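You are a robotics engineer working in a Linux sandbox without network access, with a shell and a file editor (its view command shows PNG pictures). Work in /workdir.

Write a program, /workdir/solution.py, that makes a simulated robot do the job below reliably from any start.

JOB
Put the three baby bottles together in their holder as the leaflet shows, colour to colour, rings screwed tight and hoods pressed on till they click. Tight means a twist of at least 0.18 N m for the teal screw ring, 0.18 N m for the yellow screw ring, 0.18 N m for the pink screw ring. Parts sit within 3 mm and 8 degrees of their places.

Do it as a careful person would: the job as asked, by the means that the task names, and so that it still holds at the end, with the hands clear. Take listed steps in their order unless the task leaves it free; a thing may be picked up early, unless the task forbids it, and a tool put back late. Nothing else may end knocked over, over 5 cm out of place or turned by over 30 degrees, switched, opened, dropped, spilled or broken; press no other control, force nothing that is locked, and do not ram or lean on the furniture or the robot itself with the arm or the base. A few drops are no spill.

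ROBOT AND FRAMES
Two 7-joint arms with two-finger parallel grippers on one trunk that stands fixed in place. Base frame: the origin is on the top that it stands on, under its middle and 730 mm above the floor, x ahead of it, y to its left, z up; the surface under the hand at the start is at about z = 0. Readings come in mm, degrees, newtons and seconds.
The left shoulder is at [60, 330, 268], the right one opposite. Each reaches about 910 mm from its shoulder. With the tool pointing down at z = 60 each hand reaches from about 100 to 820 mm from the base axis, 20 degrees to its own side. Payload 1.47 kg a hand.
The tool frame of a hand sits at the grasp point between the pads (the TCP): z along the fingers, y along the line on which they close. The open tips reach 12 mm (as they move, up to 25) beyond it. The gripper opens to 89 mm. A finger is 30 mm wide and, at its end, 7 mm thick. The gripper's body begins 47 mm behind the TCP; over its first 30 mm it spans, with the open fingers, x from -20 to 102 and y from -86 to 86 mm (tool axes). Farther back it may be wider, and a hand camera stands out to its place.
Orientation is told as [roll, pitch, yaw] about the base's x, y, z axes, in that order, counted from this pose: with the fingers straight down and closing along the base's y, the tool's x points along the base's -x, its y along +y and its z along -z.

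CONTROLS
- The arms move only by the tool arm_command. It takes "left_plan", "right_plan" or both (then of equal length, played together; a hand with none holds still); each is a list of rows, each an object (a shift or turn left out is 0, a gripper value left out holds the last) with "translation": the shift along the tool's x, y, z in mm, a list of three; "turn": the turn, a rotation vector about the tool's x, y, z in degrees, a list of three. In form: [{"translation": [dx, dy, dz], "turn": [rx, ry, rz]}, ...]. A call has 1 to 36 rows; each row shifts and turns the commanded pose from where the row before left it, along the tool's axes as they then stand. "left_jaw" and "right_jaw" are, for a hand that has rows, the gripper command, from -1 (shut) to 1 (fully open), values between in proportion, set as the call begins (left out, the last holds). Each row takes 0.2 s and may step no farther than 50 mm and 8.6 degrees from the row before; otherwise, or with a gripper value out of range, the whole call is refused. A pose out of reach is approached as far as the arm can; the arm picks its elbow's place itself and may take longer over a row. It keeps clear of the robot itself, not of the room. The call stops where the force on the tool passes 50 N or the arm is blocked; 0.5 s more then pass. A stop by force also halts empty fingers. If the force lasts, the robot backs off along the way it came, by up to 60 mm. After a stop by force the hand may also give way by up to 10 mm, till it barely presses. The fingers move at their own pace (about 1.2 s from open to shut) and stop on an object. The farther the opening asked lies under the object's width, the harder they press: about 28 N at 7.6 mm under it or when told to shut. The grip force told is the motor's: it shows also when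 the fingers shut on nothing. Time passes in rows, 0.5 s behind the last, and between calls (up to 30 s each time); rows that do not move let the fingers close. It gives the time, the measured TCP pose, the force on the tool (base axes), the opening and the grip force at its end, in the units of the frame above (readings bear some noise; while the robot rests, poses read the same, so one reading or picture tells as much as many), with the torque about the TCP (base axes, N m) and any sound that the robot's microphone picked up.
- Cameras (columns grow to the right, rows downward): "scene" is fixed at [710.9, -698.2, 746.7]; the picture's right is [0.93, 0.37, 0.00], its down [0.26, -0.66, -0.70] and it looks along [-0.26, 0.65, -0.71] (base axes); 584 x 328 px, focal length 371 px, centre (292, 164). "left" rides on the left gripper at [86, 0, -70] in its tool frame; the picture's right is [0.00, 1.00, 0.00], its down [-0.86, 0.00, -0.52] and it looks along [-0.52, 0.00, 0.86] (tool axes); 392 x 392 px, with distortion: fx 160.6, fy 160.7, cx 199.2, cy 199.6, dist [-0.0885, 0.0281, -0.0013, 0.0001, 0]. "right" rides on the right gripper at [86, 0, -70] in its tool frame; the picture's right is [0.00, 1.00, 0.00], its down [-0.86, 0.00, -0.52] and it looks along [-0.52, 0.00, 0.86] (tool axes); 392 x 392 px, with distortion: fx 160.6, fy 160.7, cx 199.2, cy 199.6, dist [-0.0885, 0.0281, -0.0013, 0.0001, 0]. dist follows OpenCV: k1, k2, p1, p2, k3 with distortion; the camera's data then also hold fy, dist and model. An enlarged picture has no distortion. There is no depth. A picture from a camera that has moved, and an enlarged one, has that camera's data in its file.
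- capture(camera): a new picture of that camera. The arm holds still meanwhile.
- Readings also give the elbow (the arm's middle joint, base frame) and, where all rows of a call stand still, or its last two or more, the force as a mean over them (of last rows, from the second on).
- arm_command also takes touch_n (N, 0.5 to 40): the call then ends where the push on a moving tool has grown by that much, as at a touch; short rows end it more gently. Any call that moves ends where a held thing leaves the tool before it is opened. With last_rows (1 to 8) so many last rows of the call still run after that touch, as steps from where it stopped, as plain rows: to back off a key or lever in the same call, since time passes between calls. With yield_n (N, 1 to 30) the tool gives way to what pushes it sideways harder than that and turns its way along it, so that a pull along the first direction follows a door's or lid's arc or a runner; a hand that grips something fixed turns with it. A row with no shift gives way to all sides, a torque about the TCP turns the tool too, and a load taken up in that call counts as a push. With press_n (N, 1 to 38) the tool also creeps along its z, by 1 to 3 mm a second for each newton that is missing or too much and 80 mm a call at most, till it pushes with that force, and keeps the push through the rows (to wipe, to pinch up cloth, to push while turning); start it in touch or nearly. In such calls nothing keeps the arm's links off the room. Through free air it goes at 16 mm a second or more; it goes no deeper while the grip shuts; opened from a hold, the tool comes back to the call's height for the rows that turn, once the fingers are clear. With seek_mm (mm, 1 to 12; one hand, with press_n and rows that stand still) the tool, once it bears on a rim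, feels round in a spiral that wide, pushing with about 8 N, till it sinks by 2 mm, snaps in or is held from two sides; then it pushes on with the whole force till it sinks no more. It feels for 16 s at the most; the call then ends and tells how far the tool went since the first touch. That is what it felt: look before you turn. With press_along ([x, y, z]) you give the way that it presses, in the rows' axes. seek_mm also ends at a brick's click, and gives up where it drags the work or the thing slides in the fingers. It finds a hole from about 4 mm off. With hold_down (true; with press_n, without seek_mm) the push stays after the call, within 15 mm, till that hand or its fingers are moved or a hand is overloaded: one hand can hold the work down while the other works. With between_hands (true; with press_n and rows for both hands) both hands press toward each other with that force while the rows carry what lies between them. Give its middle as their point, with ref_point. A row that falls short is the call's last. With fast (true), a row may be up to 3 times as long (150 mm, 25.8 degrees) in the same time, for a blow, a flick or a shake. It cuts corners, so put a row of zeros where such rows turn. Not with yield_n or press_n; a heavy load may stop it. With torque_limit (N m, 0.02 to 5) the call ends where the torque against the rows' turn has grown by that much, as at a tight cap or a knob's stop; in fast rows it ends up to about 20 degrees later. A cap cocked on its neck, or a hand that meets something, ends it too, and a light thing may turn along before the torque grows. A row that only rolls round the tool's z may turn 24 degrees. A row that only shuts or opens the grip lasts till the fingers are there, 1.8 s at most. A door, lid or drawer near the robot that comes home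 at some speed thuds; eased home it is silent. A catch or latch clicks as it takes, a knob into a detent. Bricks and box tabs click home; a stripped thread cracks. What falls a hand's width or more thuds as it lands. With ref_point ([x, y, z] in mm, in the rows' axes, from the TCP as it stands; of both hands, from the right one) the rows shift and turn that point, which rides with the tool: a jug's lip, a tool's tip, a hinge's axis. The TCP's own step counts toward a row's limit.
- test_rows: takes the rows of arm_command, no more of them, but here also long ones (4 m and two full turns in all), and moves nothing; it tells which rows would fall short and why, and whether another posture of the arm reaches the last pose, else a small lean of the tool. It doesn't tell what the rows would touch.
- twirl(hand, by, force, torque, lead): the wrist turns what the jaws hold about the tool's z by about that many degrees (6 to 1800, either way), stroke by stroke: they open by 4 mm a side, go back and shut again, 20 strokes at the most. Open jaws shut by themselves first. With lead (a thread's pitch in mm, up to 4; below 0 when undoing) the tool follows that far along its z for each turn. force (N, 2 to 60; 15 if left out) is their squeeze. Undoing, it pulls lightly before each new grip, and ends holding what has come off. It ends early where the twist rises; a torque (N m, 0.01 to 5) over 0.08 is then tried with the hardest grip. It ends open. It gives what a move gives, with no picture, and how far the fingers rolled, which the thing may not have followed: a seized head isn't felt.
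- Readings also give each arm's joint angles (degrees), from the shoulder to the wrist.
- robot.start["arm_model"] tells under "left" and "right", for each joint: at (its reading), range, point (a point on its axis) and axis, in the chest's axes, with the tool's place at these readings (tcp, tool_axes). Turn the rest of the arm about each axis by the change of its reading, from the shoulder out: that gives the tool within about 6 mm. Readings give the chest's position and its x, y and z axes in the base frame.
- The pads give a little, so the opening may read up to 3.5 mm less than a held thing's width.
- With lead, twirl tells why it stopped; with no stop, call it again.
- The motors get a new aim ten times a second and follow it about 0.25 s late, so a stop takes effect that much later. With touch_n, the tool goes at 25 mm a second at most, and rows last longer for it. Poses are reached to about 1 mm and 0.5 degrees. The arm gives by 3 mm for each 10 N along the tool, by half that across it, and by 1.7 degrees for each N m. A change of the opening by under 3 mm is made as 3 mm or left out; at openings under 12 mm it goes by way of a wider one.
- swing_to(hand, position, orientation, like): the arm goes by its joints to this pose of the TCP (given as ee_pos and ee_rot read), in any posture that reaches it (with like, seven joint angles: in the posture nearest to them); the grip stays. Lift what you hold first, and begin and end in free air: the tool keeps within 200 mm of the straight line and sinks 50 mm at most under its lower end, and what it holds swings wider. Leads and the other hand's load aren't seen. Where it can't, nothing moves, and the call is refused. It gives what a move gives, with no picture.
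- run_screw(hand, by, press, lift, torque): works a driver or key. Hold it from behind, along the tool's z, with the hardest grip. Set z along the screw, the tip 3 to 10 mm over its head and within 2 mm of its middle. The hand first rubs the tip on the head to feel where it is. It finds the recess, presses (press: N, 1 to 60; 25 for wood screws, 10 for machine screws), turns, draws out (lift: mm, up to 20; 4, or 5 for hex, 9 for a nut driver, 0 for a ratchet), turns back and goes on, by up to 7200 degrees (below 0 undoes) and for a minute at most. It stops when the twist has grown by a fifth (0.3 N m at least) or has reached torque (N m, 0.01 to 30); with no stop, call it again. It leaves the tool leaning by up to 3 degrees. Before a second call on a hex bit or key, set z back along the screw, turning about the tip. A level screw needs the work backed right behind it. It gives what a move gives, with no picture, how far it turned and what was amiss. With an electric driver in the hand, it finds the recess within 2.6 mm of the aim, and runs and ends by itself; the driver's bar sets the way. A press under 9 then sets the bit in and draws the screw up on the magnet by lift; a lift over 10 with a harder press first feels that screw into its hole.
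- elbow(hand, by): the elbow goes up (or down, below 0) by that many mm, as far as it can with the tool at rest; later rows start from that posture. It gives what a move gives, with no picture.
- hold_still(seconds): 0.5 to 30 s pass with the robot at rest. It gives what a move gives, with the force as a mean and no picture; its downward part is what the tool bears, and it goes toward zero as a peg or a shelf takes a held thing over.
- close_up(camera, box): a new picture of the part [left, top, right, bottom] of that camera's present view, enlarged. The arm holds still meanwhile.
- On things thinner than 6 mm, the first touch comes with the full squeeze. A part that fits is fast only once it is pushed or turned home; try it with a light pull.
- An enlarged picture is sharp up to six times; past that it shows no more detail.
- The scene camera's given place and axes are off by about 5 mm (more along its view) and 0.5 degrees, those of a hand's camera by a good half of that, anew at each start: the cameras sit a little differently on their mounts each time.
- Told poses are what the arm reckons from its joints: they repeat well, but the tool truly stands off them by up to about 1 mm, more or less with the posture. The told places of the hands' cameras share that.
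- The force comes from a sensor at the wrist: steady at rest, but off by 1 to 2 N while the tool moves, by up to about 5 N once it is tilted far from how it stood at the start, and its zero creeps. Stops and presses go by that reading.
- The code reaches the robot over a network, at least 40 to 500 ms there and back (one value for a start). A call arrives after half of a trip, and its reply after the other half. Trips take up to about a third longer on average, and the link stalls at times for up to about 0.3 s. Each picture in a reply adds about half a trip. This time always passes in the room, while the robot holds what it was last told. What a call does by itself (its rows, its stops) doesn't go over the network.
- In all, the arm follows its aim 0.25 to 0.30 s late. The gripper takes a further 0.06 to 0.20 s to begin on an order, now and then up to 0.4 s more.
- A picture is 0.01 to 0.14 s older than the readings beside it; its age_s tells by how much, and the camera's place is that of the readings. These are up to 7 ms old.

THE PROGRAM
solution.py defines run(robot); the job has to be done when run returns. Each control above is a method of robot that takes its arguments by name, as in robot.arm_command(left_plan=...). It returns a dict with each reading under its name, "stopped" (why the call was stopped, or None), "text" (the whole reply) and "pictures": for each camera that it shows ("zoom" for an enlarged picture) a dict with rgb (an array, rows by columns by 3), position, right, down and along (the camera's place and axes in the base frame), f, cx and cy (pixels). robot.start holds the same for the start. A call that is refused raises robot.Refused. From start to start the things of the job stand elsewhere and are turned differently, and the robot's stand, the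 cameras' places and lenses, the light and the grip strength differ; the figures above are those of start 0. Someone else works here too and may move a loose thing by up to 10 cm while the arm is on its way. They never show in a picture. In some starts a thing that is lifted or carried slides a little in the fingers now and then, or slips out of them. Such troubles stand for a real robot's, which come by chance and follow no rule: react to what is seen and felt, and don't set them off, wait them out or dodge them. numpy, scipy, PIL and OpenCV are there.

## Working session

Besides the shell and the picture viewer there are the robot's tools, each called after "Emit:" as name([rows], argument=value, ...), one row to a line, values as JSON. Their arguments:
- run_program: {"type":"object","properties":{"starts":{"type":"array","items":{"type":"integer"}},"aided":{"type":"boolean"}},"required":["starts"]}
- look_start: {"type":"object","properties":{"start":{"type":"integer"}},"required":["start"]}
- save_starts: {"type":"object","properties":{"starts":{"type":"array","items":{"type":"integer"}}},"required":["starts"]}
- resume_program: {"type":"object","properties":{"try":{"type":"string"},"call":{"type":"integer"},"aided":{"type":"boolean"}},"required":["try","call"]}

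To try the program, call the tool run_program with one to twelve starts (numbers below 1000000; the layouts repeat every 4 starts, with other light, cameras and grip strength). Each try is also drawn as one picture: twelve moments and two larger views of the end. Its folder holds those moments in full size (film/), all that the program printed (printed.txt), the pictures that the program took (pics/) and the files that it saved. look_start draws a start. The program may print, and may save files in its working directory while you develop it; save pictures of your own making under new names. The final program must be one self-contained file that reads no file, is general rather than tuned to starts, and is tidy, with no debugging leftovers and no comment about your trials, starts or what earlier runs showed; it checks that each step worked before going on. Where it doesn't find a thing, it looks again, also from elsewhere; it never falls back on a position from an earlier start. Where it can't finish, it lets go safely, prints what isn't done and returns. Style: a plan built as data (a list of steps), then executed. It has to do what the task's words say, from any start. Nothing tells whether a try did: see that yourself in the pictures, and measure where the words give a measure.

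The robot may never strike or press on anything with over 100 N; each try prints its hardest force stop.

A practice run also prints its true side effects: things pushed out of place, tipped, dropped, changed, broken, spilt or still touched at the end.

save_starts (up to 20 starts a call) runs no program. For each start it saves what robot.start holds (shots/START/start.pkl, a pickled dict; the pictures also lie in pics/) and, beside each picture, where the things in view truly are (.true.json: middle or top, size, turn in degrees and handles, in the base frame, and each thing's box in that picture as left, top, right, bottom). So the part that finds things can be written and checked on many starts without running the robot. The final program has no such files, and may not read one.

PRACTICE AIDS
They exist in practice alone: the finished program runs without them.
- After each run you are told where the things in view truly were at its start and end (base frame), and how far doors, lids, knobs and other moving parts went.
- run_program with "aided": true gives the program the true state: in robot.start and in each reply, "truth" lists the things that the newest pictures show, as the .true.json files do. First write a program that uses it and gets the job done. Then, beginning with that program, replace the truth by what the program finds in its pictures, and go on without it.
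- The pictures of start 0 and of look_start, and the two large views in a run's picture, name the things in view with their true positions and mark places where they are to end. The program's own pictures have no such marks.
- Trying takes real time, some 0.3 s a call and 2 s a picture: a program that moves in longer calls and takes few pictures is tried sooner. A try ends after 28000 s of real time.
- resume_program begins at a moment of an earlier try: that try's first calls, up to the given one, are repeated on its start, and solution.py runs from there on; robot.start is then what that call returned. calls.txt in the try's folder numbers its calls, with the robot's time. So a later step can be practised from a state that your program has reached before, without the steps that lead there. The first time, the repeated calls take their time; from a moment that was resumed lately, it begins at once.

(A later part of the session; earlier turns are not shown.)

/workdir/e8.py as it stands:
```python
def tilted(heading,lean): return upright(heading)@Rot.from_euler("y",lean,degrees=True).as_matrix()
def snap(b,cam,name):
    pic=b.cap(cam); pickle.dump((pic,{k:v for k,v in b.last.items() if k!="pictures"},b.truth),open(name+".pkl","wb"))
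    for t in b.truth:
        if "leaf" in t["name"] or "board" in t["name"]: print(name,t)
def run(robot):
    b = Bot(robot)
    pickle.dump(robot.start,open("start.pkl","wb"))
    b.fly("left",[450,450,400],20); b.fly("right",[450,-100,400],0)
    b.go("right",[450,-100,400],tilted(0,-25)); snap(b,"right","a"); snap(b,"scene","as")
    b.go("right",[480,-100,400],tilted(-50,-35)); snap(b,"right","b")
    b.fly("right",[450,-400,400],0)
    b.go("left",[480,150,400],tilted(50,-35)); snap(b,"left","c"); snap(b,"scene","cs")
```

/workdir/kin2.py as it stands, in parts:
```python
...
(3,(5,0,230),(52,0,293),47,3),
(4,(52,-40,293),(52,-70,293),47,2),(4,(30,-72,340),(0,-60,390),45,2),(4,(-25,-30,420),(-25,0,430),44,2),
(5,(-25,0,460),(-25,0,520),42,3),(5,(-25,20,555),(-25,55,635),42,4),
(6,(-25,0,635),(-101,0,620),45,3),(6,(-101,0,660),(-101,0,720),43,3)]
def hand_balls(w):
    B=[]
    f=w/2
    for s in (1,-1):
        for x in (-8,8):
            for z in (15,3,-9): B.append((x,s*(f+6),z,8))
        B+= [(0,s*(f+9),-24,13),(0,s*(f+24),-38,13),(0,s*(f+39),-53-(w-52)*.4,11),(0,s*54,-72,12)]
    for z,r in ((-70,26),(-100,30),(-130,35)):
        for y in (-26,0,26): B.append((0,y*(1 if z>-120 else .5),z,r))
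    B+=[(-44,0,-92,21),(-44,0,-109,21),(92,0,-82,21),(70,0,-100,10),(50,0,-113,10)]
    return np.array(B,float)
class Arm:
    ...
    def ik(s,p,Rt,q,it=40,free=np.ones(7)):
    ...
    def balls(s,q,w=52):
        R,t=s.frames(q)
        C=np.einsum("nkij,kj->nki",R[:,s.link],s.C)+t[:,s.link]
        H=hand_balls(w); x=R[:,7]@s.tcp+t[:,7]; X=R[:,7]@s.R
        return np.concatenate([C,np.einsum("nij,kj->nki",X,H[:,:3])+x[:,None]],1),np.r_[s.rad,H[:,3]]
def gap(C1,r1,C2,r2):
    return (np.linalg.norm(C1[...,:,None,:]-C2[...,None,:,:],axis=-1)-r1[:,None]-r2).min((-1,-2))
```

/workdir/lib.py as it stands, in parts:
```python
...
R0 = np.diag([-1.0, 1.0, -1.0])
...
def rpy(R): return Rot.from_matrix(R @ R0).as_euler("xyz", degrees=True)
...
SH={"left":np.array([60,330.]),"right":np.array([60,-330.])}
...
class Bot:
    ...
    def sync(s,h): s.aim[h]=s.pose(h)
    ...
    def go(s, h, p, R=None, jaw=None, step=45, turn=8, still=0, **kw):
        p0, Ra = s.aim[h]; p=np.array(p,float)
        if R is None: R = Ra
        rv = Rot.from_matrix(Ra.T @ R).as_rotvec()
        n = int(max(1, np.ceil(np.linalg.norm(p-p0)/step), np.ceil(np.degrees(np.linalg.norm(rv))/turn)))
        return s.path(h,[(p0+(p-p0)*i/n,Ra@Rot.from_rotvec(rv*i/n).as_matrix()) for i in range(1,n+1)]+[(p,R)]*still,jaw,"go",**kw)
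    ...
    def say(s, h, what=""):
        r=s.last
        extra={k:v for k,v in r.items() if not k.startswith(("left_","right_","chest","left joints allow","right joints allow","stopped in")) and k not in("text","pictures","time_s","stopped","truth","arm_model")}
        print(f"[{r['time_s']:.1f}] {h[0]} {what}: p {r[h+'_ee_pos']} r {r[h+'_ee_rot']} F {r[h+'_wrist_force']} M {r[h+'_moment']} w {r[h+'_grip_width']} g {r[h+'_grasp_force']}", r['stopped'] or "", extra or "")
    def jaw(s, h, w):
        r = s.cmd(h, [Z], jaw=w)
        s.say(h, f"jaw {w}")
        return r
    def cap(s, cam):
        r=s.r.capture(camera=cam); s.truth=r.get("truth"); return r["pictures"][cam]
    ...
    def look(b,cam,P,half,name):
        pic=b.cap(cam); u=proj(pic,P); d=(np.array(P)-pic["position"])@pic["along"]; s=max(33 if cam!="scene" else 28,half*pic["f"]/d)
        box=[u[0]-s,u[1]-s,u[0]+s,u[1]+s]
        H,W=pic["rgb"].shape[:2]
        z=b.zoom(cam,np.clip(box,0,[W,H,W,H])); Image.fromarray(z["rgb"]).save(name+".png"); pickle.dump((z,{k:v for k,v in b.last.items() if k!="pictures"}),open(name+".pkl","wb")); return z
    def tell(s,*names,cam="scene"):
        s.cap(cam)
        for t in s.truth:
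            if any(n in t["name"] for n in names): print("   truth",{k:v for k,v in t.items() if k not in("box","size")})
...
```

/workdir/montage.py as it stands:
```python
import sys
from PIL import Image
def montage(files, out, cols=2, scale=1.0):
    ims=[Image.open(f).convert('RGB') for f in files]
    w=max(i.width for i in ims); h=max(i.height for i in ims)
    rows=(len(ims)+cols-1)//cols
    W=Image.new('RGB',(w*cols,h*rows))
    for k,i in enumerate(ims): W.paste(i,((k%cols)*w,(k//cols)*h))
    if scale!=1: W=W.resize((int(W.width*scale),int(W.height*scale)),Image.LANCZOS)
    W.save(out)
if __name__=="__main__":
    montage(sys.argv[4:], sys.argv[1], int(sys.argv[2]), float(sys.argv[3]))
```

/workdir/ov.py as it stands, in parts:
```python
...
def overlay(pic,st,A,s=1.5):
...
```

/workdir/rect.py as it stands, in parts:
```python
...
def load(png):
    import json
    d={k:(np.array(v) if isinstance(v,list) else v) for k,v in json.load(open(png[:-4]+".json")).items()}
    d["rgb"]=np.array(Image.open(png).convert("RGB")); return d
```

View /workdir/pics/m.png

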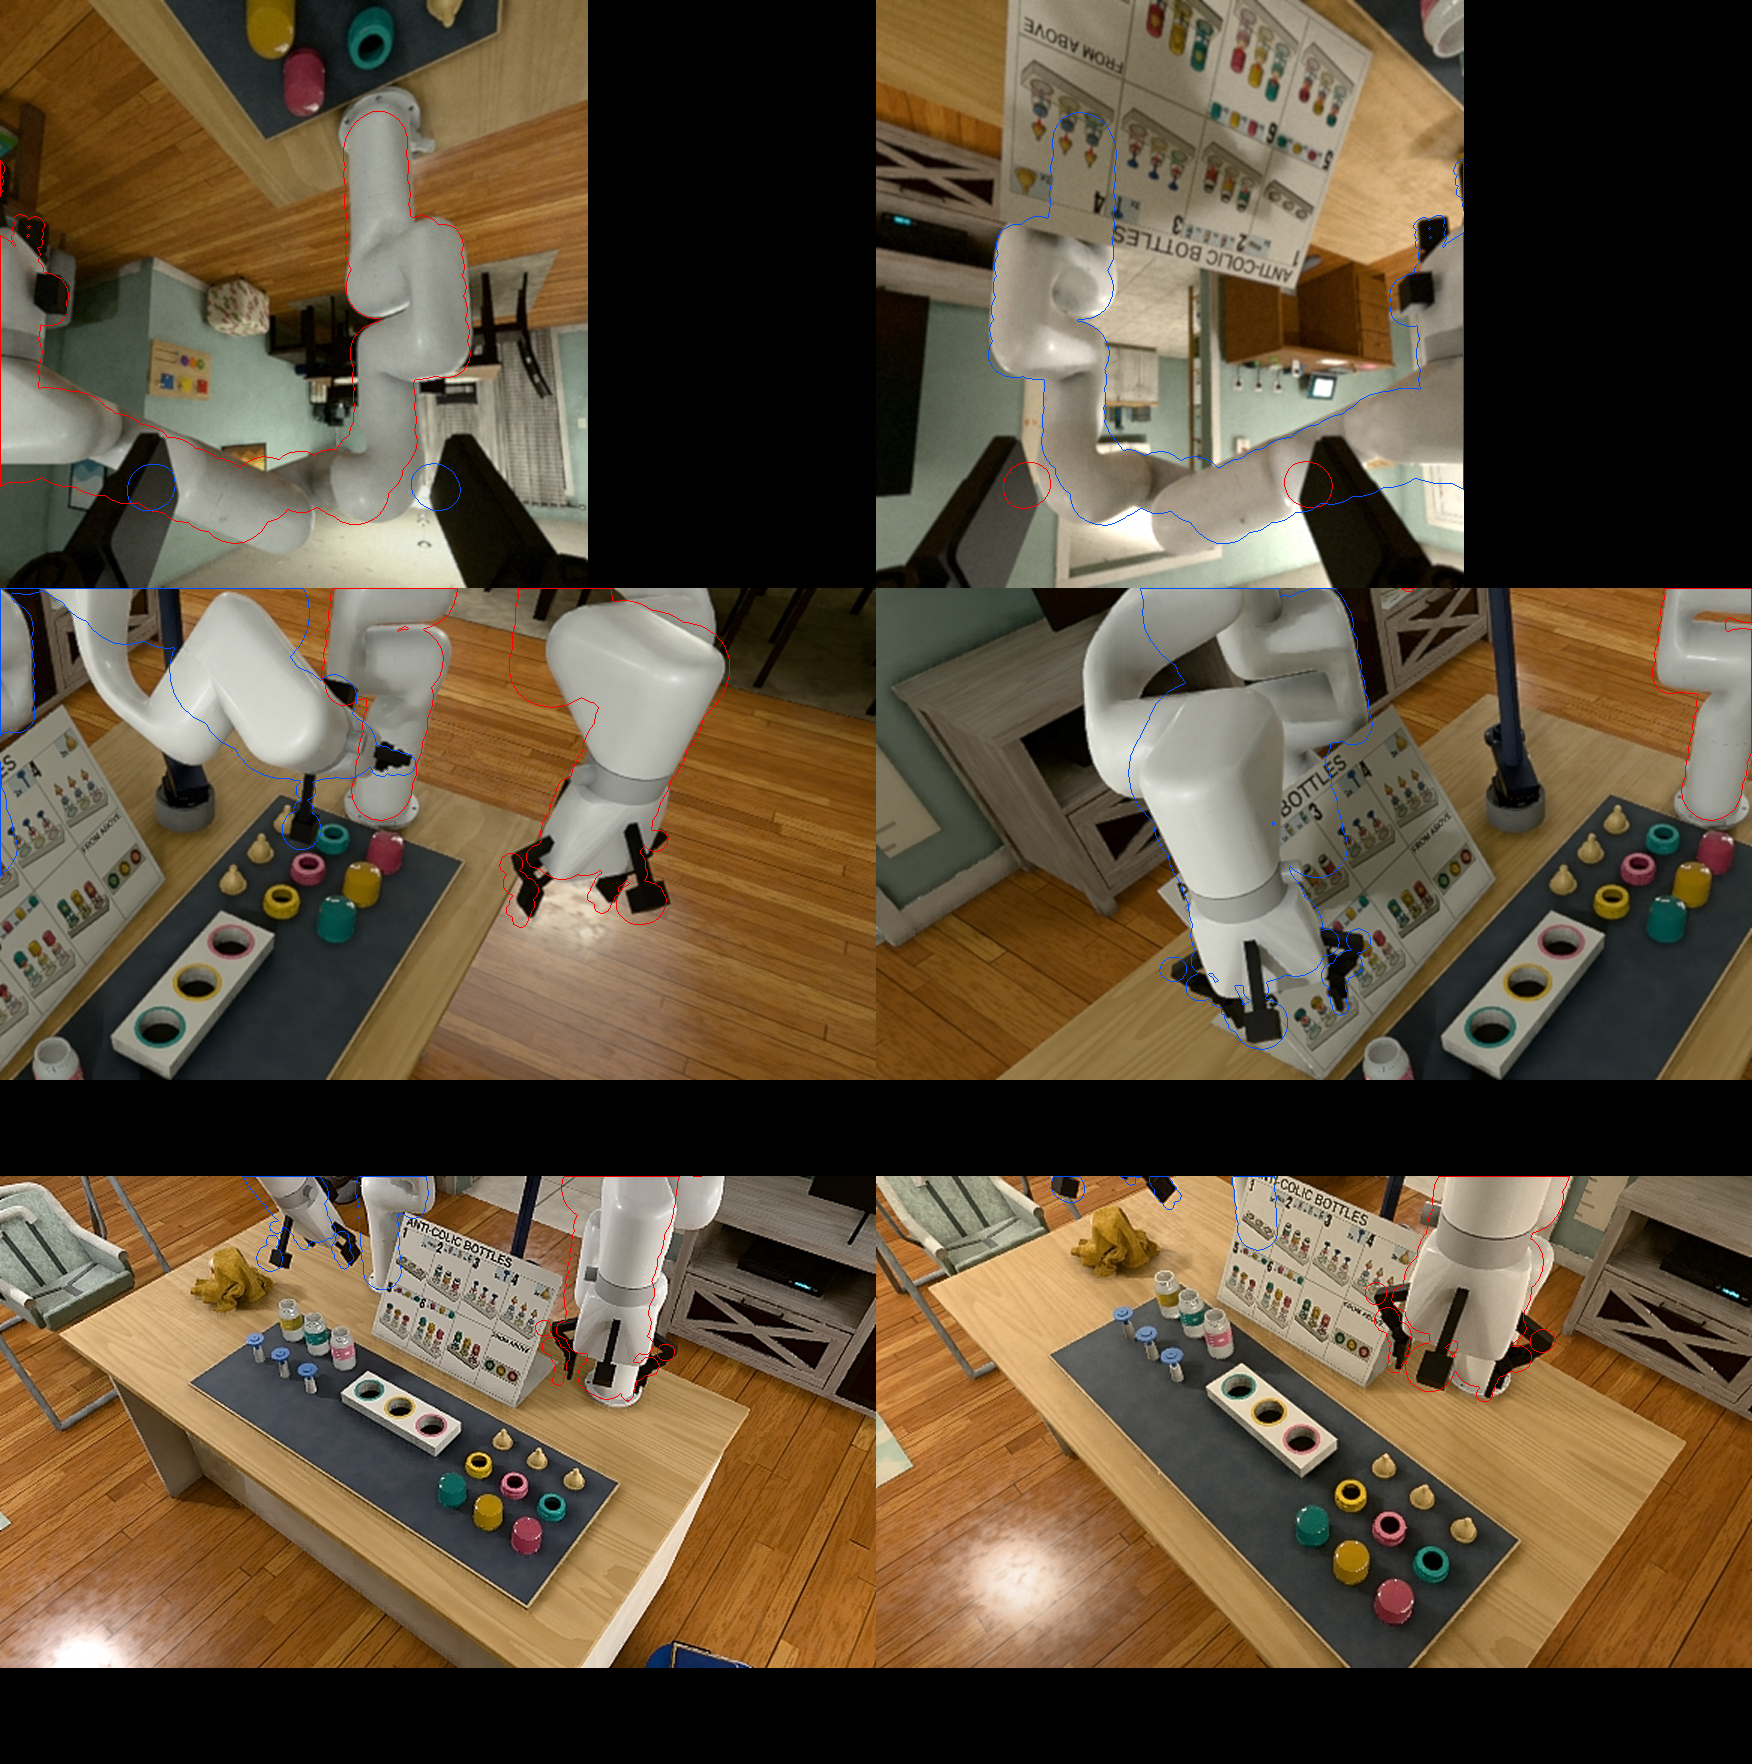

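```bash
cd /workdir && python - <<'EOF'
import re
s=open('kin2.py').read()
a=s.index('(4,(52,-40'); b=s.index('def hand_balls')
s=s[:a]+'''(4,(52,-35,293),(52,-68,293),46,2),(4,(25,-68,320),(-25,-55,365),45,3),(4,(-25,0,360),(-25,0,460),45,4),
(5,(-25,0,490),(-25,-62,550),42,3),(5,(-25,-68,580),(-25,-68,635),40,3),(5,(-25,-35,635),(-25,-35,635),44,1),
(6,(-25,-3,635),(-101,0,618),44,4),(6,(-101,0,650),(-101,0,720),43,3)]
'''+s[b:]
open('kin2.py','w').write(s)
EOF
cat > t6.py <<'EOF'
from ov import *
d=pickle.load(open("runs/016_start2/start.pkl","rb")); A={h:Arm(d,h) for h in SH}
fs=[]
for n in ["016_start2/L0","016_start2/R0","016_start2/S0","016_start2/S1","013_start1/side","013_start1/front"]:
    pic,st=pickle.load(open(f"runs/{n}.pkl","rb")); n=n.split("/")[1]; Image.fromarray(overlay(pic,st,A,1.2)).save(f"pics/o{n}.png"); fs.append(f"pics/o{n}.png")
from montage import montage; montage(fs,"pics/m.png",2)
EOF
python t6.py
```

```text
(no output)
```

View /workdir/pics/m.png

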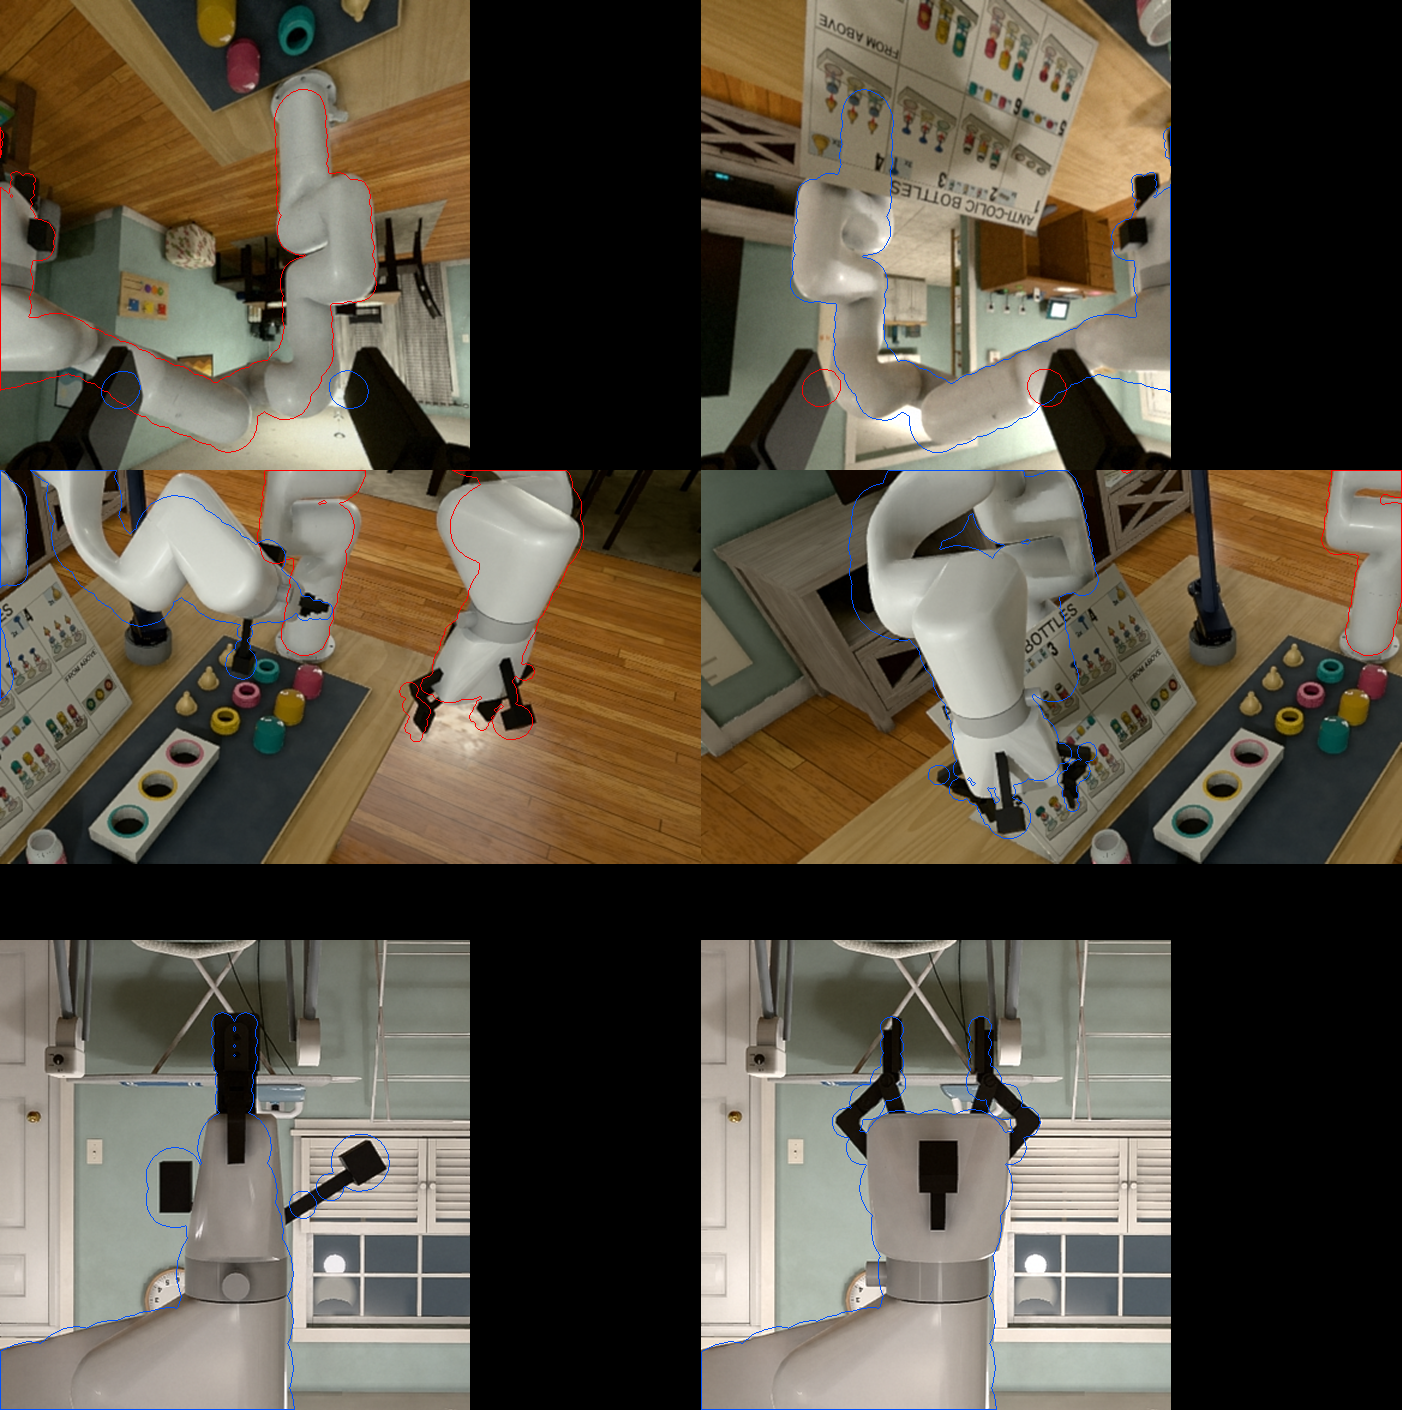

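```bash
cd /workdir && python - <<'EOF'
s=open('kin2.py').read()
a=s.index('(5,(-25,0,490)'); b=s.index('def hand_balls')
s=s[:a]+'''(5,(-25,0,490),(-25,-52,555),42,3),(5,(-25,-56,585),(-25,-52,635),41,2),
(6,(-25,-15,635),(-25,22,635),43,2),(6,(-52,14,628),(-101,0,618),44,3),(6,(-70,6,655),(-70,6,655),44,1),(6,(-101,0,650),(-101,0,720),43,3)]
'''+s[b:]
s+='''
def tilted(heading,lean):
    a=np.radians(heading); U=np.array([[np.cos(a),np.sin(a),0],[np.sin(a),-np.cos(a),0],[0,0,-1.]])
    return U@Rot.from_euler("y",lean,degrees=True).as_matrix()
def slab(C,r,leaf):
    x,y,yaw=leaf; a=np.radians(yaw); l=np.radians(28.5)
    u=np.array([np.cos(a),np.sin(a),0]); v=np.array([-u[1],u[0],0]); up=-u*np.sin(l)+[0,0,np.cos(l)]; n=np.cross(v,up)
    D=(C-[x,y,2]-up*152.5)@np.stack([v,up,n],1)
    return (np.linalg.norm(np.maximum(np.abs(D)-[208,153,2],0),axis=-1)-r)
def postures(a,h,p,R,j1=np.arange(-90,121,7.5)):
    S=a.P[1]; m=-1 if h=="left" else 1
    w=p-200*R[:,2]; az=m*np.degrees(np.arctan2(w[1]-S[1],w[0]-S[0])); rel=(np.degrees(np.arctan2(R[1,1],R[0,1]))+90-m*az+180)%360-180
    q0=np.zeros((len(j1),7)); q0[:,0]=j1; q0[:,1]=15; q0[:,2]=np.clip(az-j1,-100,100); q0[:,3]=100; q0[:,5]=70; q0[:,6]=-m*rel
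    q,e=a.ik(p,R,q0,40,np.array([0,1,1,1,1,1,1.]))
    return q[e<.5]
'''
open('kin2.py','w').write(s)
EOF
cat > t7.py <<'EOF'
import pickle,json,time
from kin2 import *
np.set_printoptions(suppress=True,precision=0,linewidth=200)
LEAF={0:(257,-48,1),1:(254,-18.7,.5),2:(322,-218,45.5),3:(263,-20,1)}
H={0:(439,-38,0),1:(431,17,.5),2:(404,-66,45),3:(443,129,-1)}
for s in range(4):
    d=pickle.load(open(f"shots/{s}/start.pkl","rb")); A={h:Arm(d,h) for h in ("left","right")}
    f=H[s][2]; v=np.array([-np.sin(np.radians(f)),np.cos(np.radians(f))])
    for k in (-1,0,1):
        c=np.array(H[s][:2])+86*k*v
        for hold,turn in (("left","right"),("right","left")):
          for side in (0,180):
            for tilt in (35,45):
                R=tilted(f+side,-(90-tilt)); p=np.r_[c,66]-12*R[:,2]
                q=postures(A[hold],hold,p,R); Rt=tilted(f+side+180,-(tilt-35))
                qt=postures(A[turn],turn,np.r_[c,114]-20*Rt[:,2],Rt)
                if not len(q) or not len(qt): continue
                C,r=A[hold].balls(q); Ct,rt=A[turn].balls(qt); n=len(A[hold].rad)
                g=np.minimum(gap(C[:,None,:n],r[:n],Ct[None],rt),gap(C[:,None],r,Ct[None,:,:n],rt[:n]))
                l=slab(C[:,5:],r[5:],LEAF[s]).min(1); lt=slab(Ct[:,5:],rt[5:],LEAF[s]).min(1)
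                low=(C[:,5:n,2]-r[5:n]).min(1)
                S=np.minimum(np.minimum(g-20,l[:,None]),lt[None]); S=np.minimum(S,45)-.03*(np.abs(q[:,2])[:,None]+np.abs(qt[:,2]))
                i,j=np.unravel_index(S.argmax(),S.shape)
                if S.max()>10: print(s,k,hold,"front" if side==0 else "back ",tilt,"arm %.0f hand %.0f leaf %.0f %.0f low %.0f"%(g[i,j],gap(C[i,n:],r[n:],Ct[j,n:],rt[n:]),l[i],lt[j],low[i]),q[i],qt[j])
EOF
python t7.py
```

```text
0 -1 left back  35 arm 40 hand 18 leaf 20 33 low 123 [ 82.  31. -21. 116. -81.  38. -45.] [ 30.   0.  -1. 133.   0.  46.  29.]
0 -1 left back  45 arm 44 hand 13 leaf 51 33 low 146 [ 60.  27.   0. 115. -76.  39. -57.] [ 30.   7.  -4. 124.   6.  59.  23.]
0 -1 right back  35 arm 41 hand 18 leaf 20 87 low 123 [  38.    3.    3.  154. -124.   40.  -23.] [45. 28.  6. 94. -4. 57. 52.]
0 -1 right back  45 arm 44 hand 13 leaf 39 79 low 146 [  38.    2.   -4.  151. -116.   26.  -36.] [45. 34.  3. 84.  6. 69. 45.]
0 0 left front 35 arm 52 hand 18 leaf 32 39 low 123 [ 15.  78.  48.  39. -10. 115.  48.] [  38.    8.    0.  123.   -0.   48. -142.]
0 0 left front 45 arm 44 hand 13 leaf 32 39 low 146 [ 30.  56.   5.  62.  20. 101.  31.] [  38.    4.    2.  132.  -11.   37. -132.]
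0 0 left back  35 arm 42 hand 18 leaf 21 33 low 123 [ 98.  26. -42. 131. -91.  30. -34.] [ 30.   8.   8. 123.  -2.  48.  39.]
0 0 left back  45 arm 44 hand 13 leaf 53 33 low 146 [ 52.  17.   1. 130. -88.  35. -49.] [ 30.  14.   5. 114.   5.  60.  32.]
0 0 right back  35 arm 42 hand 18 leaf 21 68 low 123 [  52.   11.   -1.  143. -109.   42.  -30.] [ 22.  18.  23. 111.  -9.  52.  51.]
0 0 right back  45 arm 44 hand 13 leaf 40 74 low 146 [ 45.   9.   1. 141. -99.  31. -43.] [ 30.  23.  13. 102.   2.  63.  41.]
0 1 left front 35 arm 52 hand 18 leaf 45 40 low 123 [  8.  60.  30.  66.   3. 106.  35.] [  45.   18.   -0.  110.    0.   52. -135.]
0 1 left front 45 arm 44 hand 13 leaf 46 40 low 146 [15. 47. 16. 80.  9. 94. 28.] [  45.   14.    3.  118.  -12.   42. -124.]
0 1 left back  35 arm 43 hand 18 leaf 23 27 low 123 [  52.   10.   -2.  145. -110.   42.  -29.] [ 22.  20.  25. 110. -10.  53.  52.]
0 1 left back  45 arm 44 hand 13 leaf 54 39 low 146 [  45.    8.   -1.  142. -101.   30.  -43.] [ 38.  24.   5. 100.   5.  63.  40.]
0 1 right back  35 arm 44 hand 18 leaf 23 94 low 123 [105.  31. -50. 130. -86.  25. -36.] [ 38.   7.  -1. 125.   0.  48.  37.]
0 1 right back  45 arm 44 hand 13 leaf 40 80 low 146 [ 52.  19.   2. 129. -87.  36. -50.] [ 30.  13.   4. 115.   5.  60.  31.]
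1 -1 left front 45 arm 44 hand 13 leaf 13 52 low 146 [ 38.  60.  -5.  56.  28. 103.  31.] [  38.   -1.   -0.  137.  -10.   36. -135.]
1 -1 left back  35 arm 37 hand 18 leaf 17 52 low 123 [ 82.  24. -23. 127. -88.  38. -38.] [ 38.   4.  -2. 128.   0.  47.  34.]
1 -1 left back  45 arm 44 hand 13 leaf 48 45 low 146 [ 60.  20.  -3. 126. -82.  36. -52.] [ 30.  10.   3. 119.   6.  59.  29.]
1 -1 right back  35 arm 38 hand 18 leaf 17 76 low 123 [  45.    8.    4.  149. -114.   42.  -27.] [ 45.  20.   2. 107.  -1.  53.  48.]
1 -1 right back  45 arm 44 hand 13 leaf 48 62 low 146 [  45.    6.   -3.  146. -105.   29.  -40.] [38. 26.  8. 98.  4. 64. 43.]
1 0 left front 35 arm 51 hand 18 leaf 27 57 low 123 [ -8.  92.  88.  61. -42. 117.  65.] [  45.   13.   -2.  116.    1.   50. -138.]
1 0 left front 45 arm 44 hand 13 leaf 27 57 low 146 [ -8.  65.  59.  77. -20.  96.  52.] [  45.    9.    1.  124.  -11.   40. -127.]
1 0 left back  35 arm 37 hand 18 leaf 17 43 low 123 [  52.   13.    2.  141. -104.   44.  -31.] [ 30.  14.  14. 116.  -4.  50.  46.]
1 0 left back  45 arm 44 hand 13 leaf 48 39 low 146 [ 52.  11.  -3. 139. -94.  32. -45.] [ 30.  19.  11. 107.   3.  61.  39.]
1 0 right back  35 arm 38 hand 18 leaf 17 49 low 123 [  60.   17.   -3.  136. -101.   43.  -34.] [ 22.  10.  18. 122.  -4.  49.  44.]
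1 0 right back  45 arm 44 hand 13 leaf 48 58 low 146 [ 52.  14.  -0. 134. -91.  34. -47.] [ 30.  15.   8. 113.   5.  60.  36.]
1 1 left front 35 arm 52 hand 18 leaf 29 63 low 123 [-15.  66.  56.  78. -17. 105.  45.] [  52.   24.   -3.  101.    2.   55. -132.]
1 1 left front 45 arm 44 hand 13 leaf 27 63 low 146 [-8. 47. 39. 90. -5. 91. 34.] [  52.   20.   -0.  109.  -11.   45. -121.]
1 1 left back  35 arm 39 hand 18 leaf 17 54 low 123 [  45.    4.   -0.  153. -118.   41.  -25.] [ 45.  24.   5. 101.  -3.  55.  51.]
1 1 left back  45 arm 44 hand 13 leaf 48 42 low 146 [  38.    2.    1.  150. -110.   28.  -38.] [38. 30. 11. 91.  2. 66. 46.]
1 1 right back  35 arm 37 hand 18 leaf 17 62 low 123 [ 75.  27. -13. 121. -87.  42. -41.] [ 30.   1.   2. 133.  -0.  47.  32.]
1 1 right back  45 arm 44 hand 13 leaf 48 61 low 146 [ 60.  24.  -1. 120. -79.  38. -54.] [ 30.   7.  -1. 123.   6.  58.  26.]
2 -1 left front 35 arm 52 hand 18 leaf 162 44 low 123 [30. 50.  0. 80. 54. 78. 49.] [ 30.   4.  -3. 129.   0.  47. 161.]
2 -1 left front 45 arm 44 hand 13 leaf 161 34 low 146 [30. 45.  5. 84. 44. 69. 55.] [ 22.  -2.   3. 139.   6.  34. 156.]
2 -1 left back  45 arm 44 hand 13 leaf 38 43 low 146 [ 90.  57. -40.  78. -11.  67. -68.] [ 30.  11.  -2. 118.  -3.  60. -15.]
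2 -1 right back  45 arm 44 hand 13 leaf 33 185 low 146 [ 22.   5.   3. 146. 135.  19.  29.] [45. 32. -0. 89. 12. 60. 84.]
2 0 left front 35 arm 52 hand 18 leaf 163 56 low 123 [ 30.  36.  -2. 104.  56.  74.  40.] [ 38.   1.   0. 133.   0.  46. 173.]
2 0 left front 45 arm 44 hand 13 leaf 162 56 low 146 [ 30.  31.   2. 108.  48.  64.  46.] [ 38.  -5.  -0. 143.   2.  32. 170.]
2 0 left back  45 arm 44 hand 13 leaf 38 54 low 146 [112.  53. -57. 104.  -0.  57. -72.] [ 38.   8.   1. 122.  -1.  60.  -6.]
2 0 right back  45 arm 44 hand 13 leaf 38 186 low 146 [ 38.   2.   0. 148. 160.  16.  14.] [ 45.  16.   0. 113.  13.  52.  82.]
2 1 left front 45 arm 44 hand 13 leaf 162 66 low 146 [ 30.  19.   0. 126.  51.  61.  39.] [  68.   -6.  -18.  144.   -5.   32. -172.]
2 1 left back  45 arm 44 hand 13 leaf 39 66 low 146 [-45. -57. 109. 123.  15.  54. -80.] [ 45.   8.   4. 123.   0.  60.   4.]
2 1 right back  45 arm 44 hand 13 leaf 39 186 low 146 [  75.    2.  -26.  148. -171.   15.   -5.] [ 45.   2.   0. 132.  14.  47.  81.]
3 -1 left front 35 arm 52 hand 18 leaf 30 64 low 123 [ -8.  82.  73.  61. -31. 114.  55.] [  45.   18.   -1.  110.    0.   52. -135.]
3 -1 left front 45 arm 44 hand 13 leaf 25 64 low 146 [ 0. 55. 41. 78. -7. 95. 39.] [  45.   14.    2.  118.  -12.   42. -124.]
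3 -1 left back  35 arm 41 hand 18 leaf 19 48 low 123 [  52.   11.   -3.  144. -111.   41.  -29.] [ 30.  19.  16. 110.  -6.  52.  50.]
3 -1 left back  45 arm 44 hand 13 leaf 51 55 low 146 [  45.    9.   -1.  142. -102.   30.  -43.] [ 38.  24.   5. 101.   6.  63.  40.]
3 -1 right back  35 arm 39 hand 18 leaf 19 32 low 123 [ 60.  21.  -2. 130. -96.  45. -37.] [  0.  10.  38. 123.  -9.  49.  42.]
3 -1 right back  45 arm 44 hand 13 leaf 51 66 low 146 [ 60.  19.  -7. 129. -85.  34. -50.] [ 30.  14.   5. 114.   5.  60.  31.]
3 0 left front 35 arm 52 hand 18 leaf 33 63 low 123 [-15.  66.  54.  75. -18. 108.  41.] [  52.   30.   -3.   92.    2.   58. -130.]
3 0 left front 45 arm 44 hand 13 leaf 30 67 low 146 [-8. 47. 36. 88. -6. 93. 30.] [  52.   25.    0.  101.  -11.   48. -119.]
3 0 left back  35 arm 42 hand 18 leaf 22 59 low 123 [  38.    3.    1.  154. -127.   39.  -22.] [45. 30.  6. 92. -4. 58. 53.]
3 0 left back  45 arm 44 hand 13 leaf 53 51 low 146 [  30.    2.    2.  151. -119.   25.  -35.] [45. 36.  3. 82.  6. 69. 46.]
3 0 right back  35 arm 43 hand 18 leaf 22 70 low 123 [ 90.  34. -30. 115. -75.  35. -47.] [ 30.   0.  -2. 133.   0.  46.  27.]
3 0 right back  45 arm 44 hand 13 leaf 53 57 low 146 [ 60.  29.   0. 113. -75.  40. -57.] [ 22.   7.   3. 123.   4.  59.  22.]
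3 1 left front 35 arm 52 hand 18 leaf 31 36 low 123 [-30.  70.  64.  81. -29. 113.  41.] [  52.   45.    4.   67.   -3.   68. -123.]
3 1 left front 45 arm 44 hand 13 leaf 30 45 low 146 [-30.  53.  55.  94. -22.  97.  34.] [  60.   40.   -3.   78.   -8.   57. -118.]
3 1 left back  35 arm 52 hand 18 leaf 31 34 low 123 [  22.   -3.    1.  162. -147.   35.  -14.] [ 45.  46.  16.  67. -12.  69.  62.]
3 1 left back  45 arm 44 hand 13 leaf 49 21 low 146 [  15.   -4.    3.  155. -142.   19.  -24.] [52. 54. -2. 51.  9. 81. 51.]
3 1 right back  35 arm 52 hand 18 leaf 31 48 low 123 [ 90.  46. -29.  97. -58.  38. -60.] [ 15.  -5.   2. 139.   0.  46.  15.]
3 1 right back  45 arm 44 hand 13 leaf 45 48 low 146 [ 68.  40.  -3.  94. -63.  44. -66.] [ 15.   2.   0. 129.   3.  58.  13.]
```

```bash
cd /workdir && cat > e11.py <<'EOF'
def J(b): print("   J",b.last["left_joint angles"],b.last["right_joint angles"],[l for l in b.last["text"].split("\n") if "reach" in l or "clear" in l or "robot" in l])
def sw(b,h,p,R,like=None):
    try:
        b.last=b.r.swing_to(hand=h,position=[float(x) for x in p],orientation=rpy(R).tolist(),**({"like":[float(x) for x in like]} if like is not None else {})); b.sync(h); b.say(h,"swing"); print("  want",np.round(like,1)); J(b)
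    except b.r.Refused as e: print("refused",e)
def run(robot):
    b = Bot(robot); h="left"; g="right"
    d=pickle.load(open("/workdir/shots/1/start.pkl","rb")) if "arm_model" not in robot.start else robot.start
    A={k:Arm(d,k) for k in SH}
    def post(k,p,R,j1): return postures(A[k],k,np.array(p,float),R,np.array([j1]))[0]
    b.go(h,b.aim[h][0]+[0,0,90],jaw=62); b.sync(h); J(b)
    Rt=tilted(12,-3); pt=np.array([431.5,17,138])
    sw(b,h,pt+[30,0,150],Rt,post(h,pt+[30,0,150],Rt,35))
    b.jaw(g,72)
    R=tilted(180,-52); c=np.array([431.5,17.5,66]); p=c-13*R[:,2]
    p1=p+[-20,-100,200]; R1=tilted(150,-30); sw(b,g,p1,R1,post(g,p1,R1,40))
    p1=p+[-25,0,80]; sw(b,g,p1,R,post(g,p1,R,52))
    b.go(g,p+[-12,0,20],R,step=15,touch_n=8); J(b)
    b.go(g,p,R,step=6,touch_n=8); J(b)
    b.cap("right"); b.jaw(g,44)
    b.tell("yellow screw","yellow vent","holder")
    b.go(h,pt+[0,0,40]); J(b)
    b.go(h,pt,step=8,touch_n=8); J(b)
    b.look("scene",[431,17,100],120,"two")
    b.jaw(h,30); b.say(g)
    for k in range(5):
        for i in range(4):
            p0,Ra=b.aim[h]; b.go(h,p0,Rot.from_euler("z",-6,degrees=True).as_matrix()@Ra,still=2); b.say(g); b.tell("yellow screw","yellow vent")
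        J(b); b.jaw(h,60); b.go(h,pt,Rt); b.jaw(h,30)
EOF
cat lib.py kin2.py e11.py > solution.py
```

```text
(no output)
```

Emit:
resume_program(try="runs/011_start1", call=116, aided=true)

```text
start 1: the program ran to its end; ended at 290 s after 70 calls; force stops 0; side effects: wb bottle yellow is still touched; wb ring yellow is still touched; picture: runs/018_start1/film.png
truly, at the start (base frame, mm): bottle holder middle [431.0, 17.0, 26.0], turned 91.0 degrees; teal vented bottle middle [379.0, -283.0, 57.0], turned 91.0 degrees; vent tube middle [489.0, -197.0, 43.0], turned 91.0 degrees; bottle nipple middle [354.0, 232.0, 29.0], turned 91.0 degrees; yellow vented bottle middle [380.0, -368.0, 57.0], turned 91.0 degrees; vent tube middle [489.0, -282.0, 43.0], turned 91.0 degrees; bottle nipple middle [353.0, 317.0, 29.0], turned 91.0 degrees; pink vented bottle middle [379.0, -198.0, 57.0], turned 91.0 degrees; vent tube middle [490.0, -367.0, 43.0], turned 91.0 degrees; bottle nipple middle [352.0, 402.0, 29.0], turned 91.0 degrees; teal screw ring middle [437.0, 402.0, 20.0], turned 1.0 degrees; teal bottle hood middle [529.0, 233.0, 33.0], turned 1.0 degrees; yellow screw ring middle [439.0, 232.0, 20.0], turned 1.0 degrees; yellow bottle hood middle [528.0, 318.0, 33.0], turned 1.0 degrees; pink screw ring middle [438.0, 317.0, 20.0], turned 1.0 degrees; pink bottle hood middle [527.0, 403.0, 33.0], turned 1.0 degrees
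truly, at the end (base frame, mm): bottle holder middle [431.0, 17.0, 26.0], turned 91.0 degrees; teal vented bottle middle [352.0, -182.0, 57.0], turned 129.0 degrees; vent tube middle [489.0, -197.0, 43.0], turned 91.0 degrees; bottle nipple middle [433.0, 17.0, 135.0], turned 68.0 degrees; yellow vented bottle middle [433.0, 17.0, 63.0], turned 62.0 degrees; bottle nipple middle [353.0, 317.0, 29.0], turned 91.0 degrees; pink vented bottle middle [282.0, -58.0, 26.0], turned -178.0 degrees; vent tube middle [490.0, -367.0, 43.0], turned 91.0 degrees; bottle nipple middle [352.0, 402.0, 29.0], turned 91.0 degrees; teal screw ring middle [437.0, 402.0, 20.0], turned 1.0 degrees; teal bottle hood middle [529.0, 233.0, 33.0], turned 1.0 degrees; yellow screw ring middle [433.0, 17.0, 111.0], turned -28.0 degrees; yellow bottle hood middle [528.0, 318.0, 33.0], turned 1.0 degrees; pink screw ring middle [438.0, 317.0, 20.0], turned 1.0 degrees; pink bottle hood middle [527.0, 403.0, 33.0], turned 1.0 degrees; grey project board middle [471.0, 18.0, 23.0], turned 91.0 degrees
, 0.05, 0.03] w 46.4 g 27.4  
[277.8] l go [431.5  17.  138. ]: p [431.5, 17.0, 138.0] r [0.0, -2.8, -172.6] F [0.9, -0.1, -0.1] M [-0.07, -0.01, 0.72] w 46.7 g 27.9  
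[277.8] r : p [420.9, 17.2, 74.2] r [0.2, -52.3, -1.1] F [-1.0, 1.3, 1.1] M [-0.01, -0.04, -0.78] w 52.1 g 26.8  
   truth {'name': 'yellow vented bottle', 'centre': [433.0, 17.0, 63.0], 'yaw': 61.0, 'tilt': 0, 'foot_top_z': [15.0, 111.0]}
   truth {'name': 'yellow screw ring', 'centre': [433.0, 17.0, 111.0], 'yaw': -30.0, 'tilt': 0, 'foot_top_z': [100.0, 121.0]}
[280.0] l go [431.5  17.  138. ]: p [431.0, 17.0, 137.9] r [-0.1, -2.9, -178.9] F [-0.4, 0.6, 0.2] M [-0.04, 0.02, 0.58] w 47.1 g 27.9  
[280.0] r : p [421.0, 17.1, 74.2] r [0.2, -52.2, -0.9] F [-0.3, 0.2, 1.4] M [0.0, 0.05, -0.63] w 52.1 g 27.4  
   truth {'name': 'yellow vented bottle', 'centre': [433.0, 17.0, 63.0], 'yaw': 61.0, 'tilt': 0, 'foot_top_z': [15.0, 111.0]}
   truth {'name': 'yellow screw ring', 'centre': [433.0, 17.0, 111.0], 'yaw': -30.0, 'tilt': 0, 'foot_top_z': [100.0, 121.0]}
[282.3] l go [431.5  17.  138. ]: p [431.2, 17.2, 138.0] r [-0.1, -2.9, 174.6] F [0.1, 0.9, 0.5] M [-0.05, 0.05, 0.41] w 46.7 g 27.8  
[282.3] r : p [421.0, 17.1, 74.2] r [0.2, -52.2, -0.6] F [-0.3, -0.5, 1.3] M [0.0, 0.0, -0.47] w 52.1 g 27.2  
   truth {'name': 'yellow vented bottle', 'centre': [433.0, 17.0, 63.0], 'yaw': 62.0, 'tilt': 0, 'foot_top_z': [15.0, 111.0]}
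   truth {'name': 'yellow screw ring', 'centre': [433.0, 17.0, 111.0], 'yaw': -29.0, 'tilt': 0, 'foot_top_z': [100.0, 121.0]}
[284.6] l go [431.5  17.  138. ]: p [431.3, 17.5, 138.1] r [-0.1, -2.9, 168.2] F [0.5, 0.9, 0.6] M [-0.03, 0.04, 0.22] w 46.0 g 27.7  
[284.6] r : p [421.0, 17.2, 74.2] r [0.2, -52.2, -0.3] F [-0.4, -1.1, 1.2] M [0.06, 0.0, -0.23] w 52.1 g 27.1  
   truth {'name': 'yellow vented bottle', 'centre': [433.0, 17.0, 63.0], 'yaw': 62.0, 'tilt': 0, 'foot_top_z': [15.0, 111.0]}
   truth {'name': 'yellow screw ring', 'centre': [433.0, 17.0, 111.0], 'yaw': -29.0, 'tilt': 0, 'foot_top_z': [100.0, 121.0]}
   J [32.3, 11.0, 7.7, 118.5, -0.2, 53.2, 28.2] [49.0, 15.9, 7.2, 135.5, -98.7, 43.1, -37.3] []
[286.9] l jaw 60: p [431.2, 17.5, 138.0] r [-0.1, -2.9, 168.2] F [0.4, -0.1, 0.2] M [-0.01, 0.05, 0.01] w 60.0 g 0.1  
[288.5] l go [431.5  17.  138. ]: p [431.6, 17.4, 138.1] r [-0.1, -2.9, -167.9] F [0.1, -0.1, -0.1] M [0.0, 0.0, 0.01] w 60.0 g 0.0  
[290.3] l jaw 30: p [431.6, 17.3, 138.1] r [0.0, -2.9, -168.1] F [0.4, -0.5, 0.0] M [-0.03, 0.01, 0.01] w 46.4 g 28.1
```

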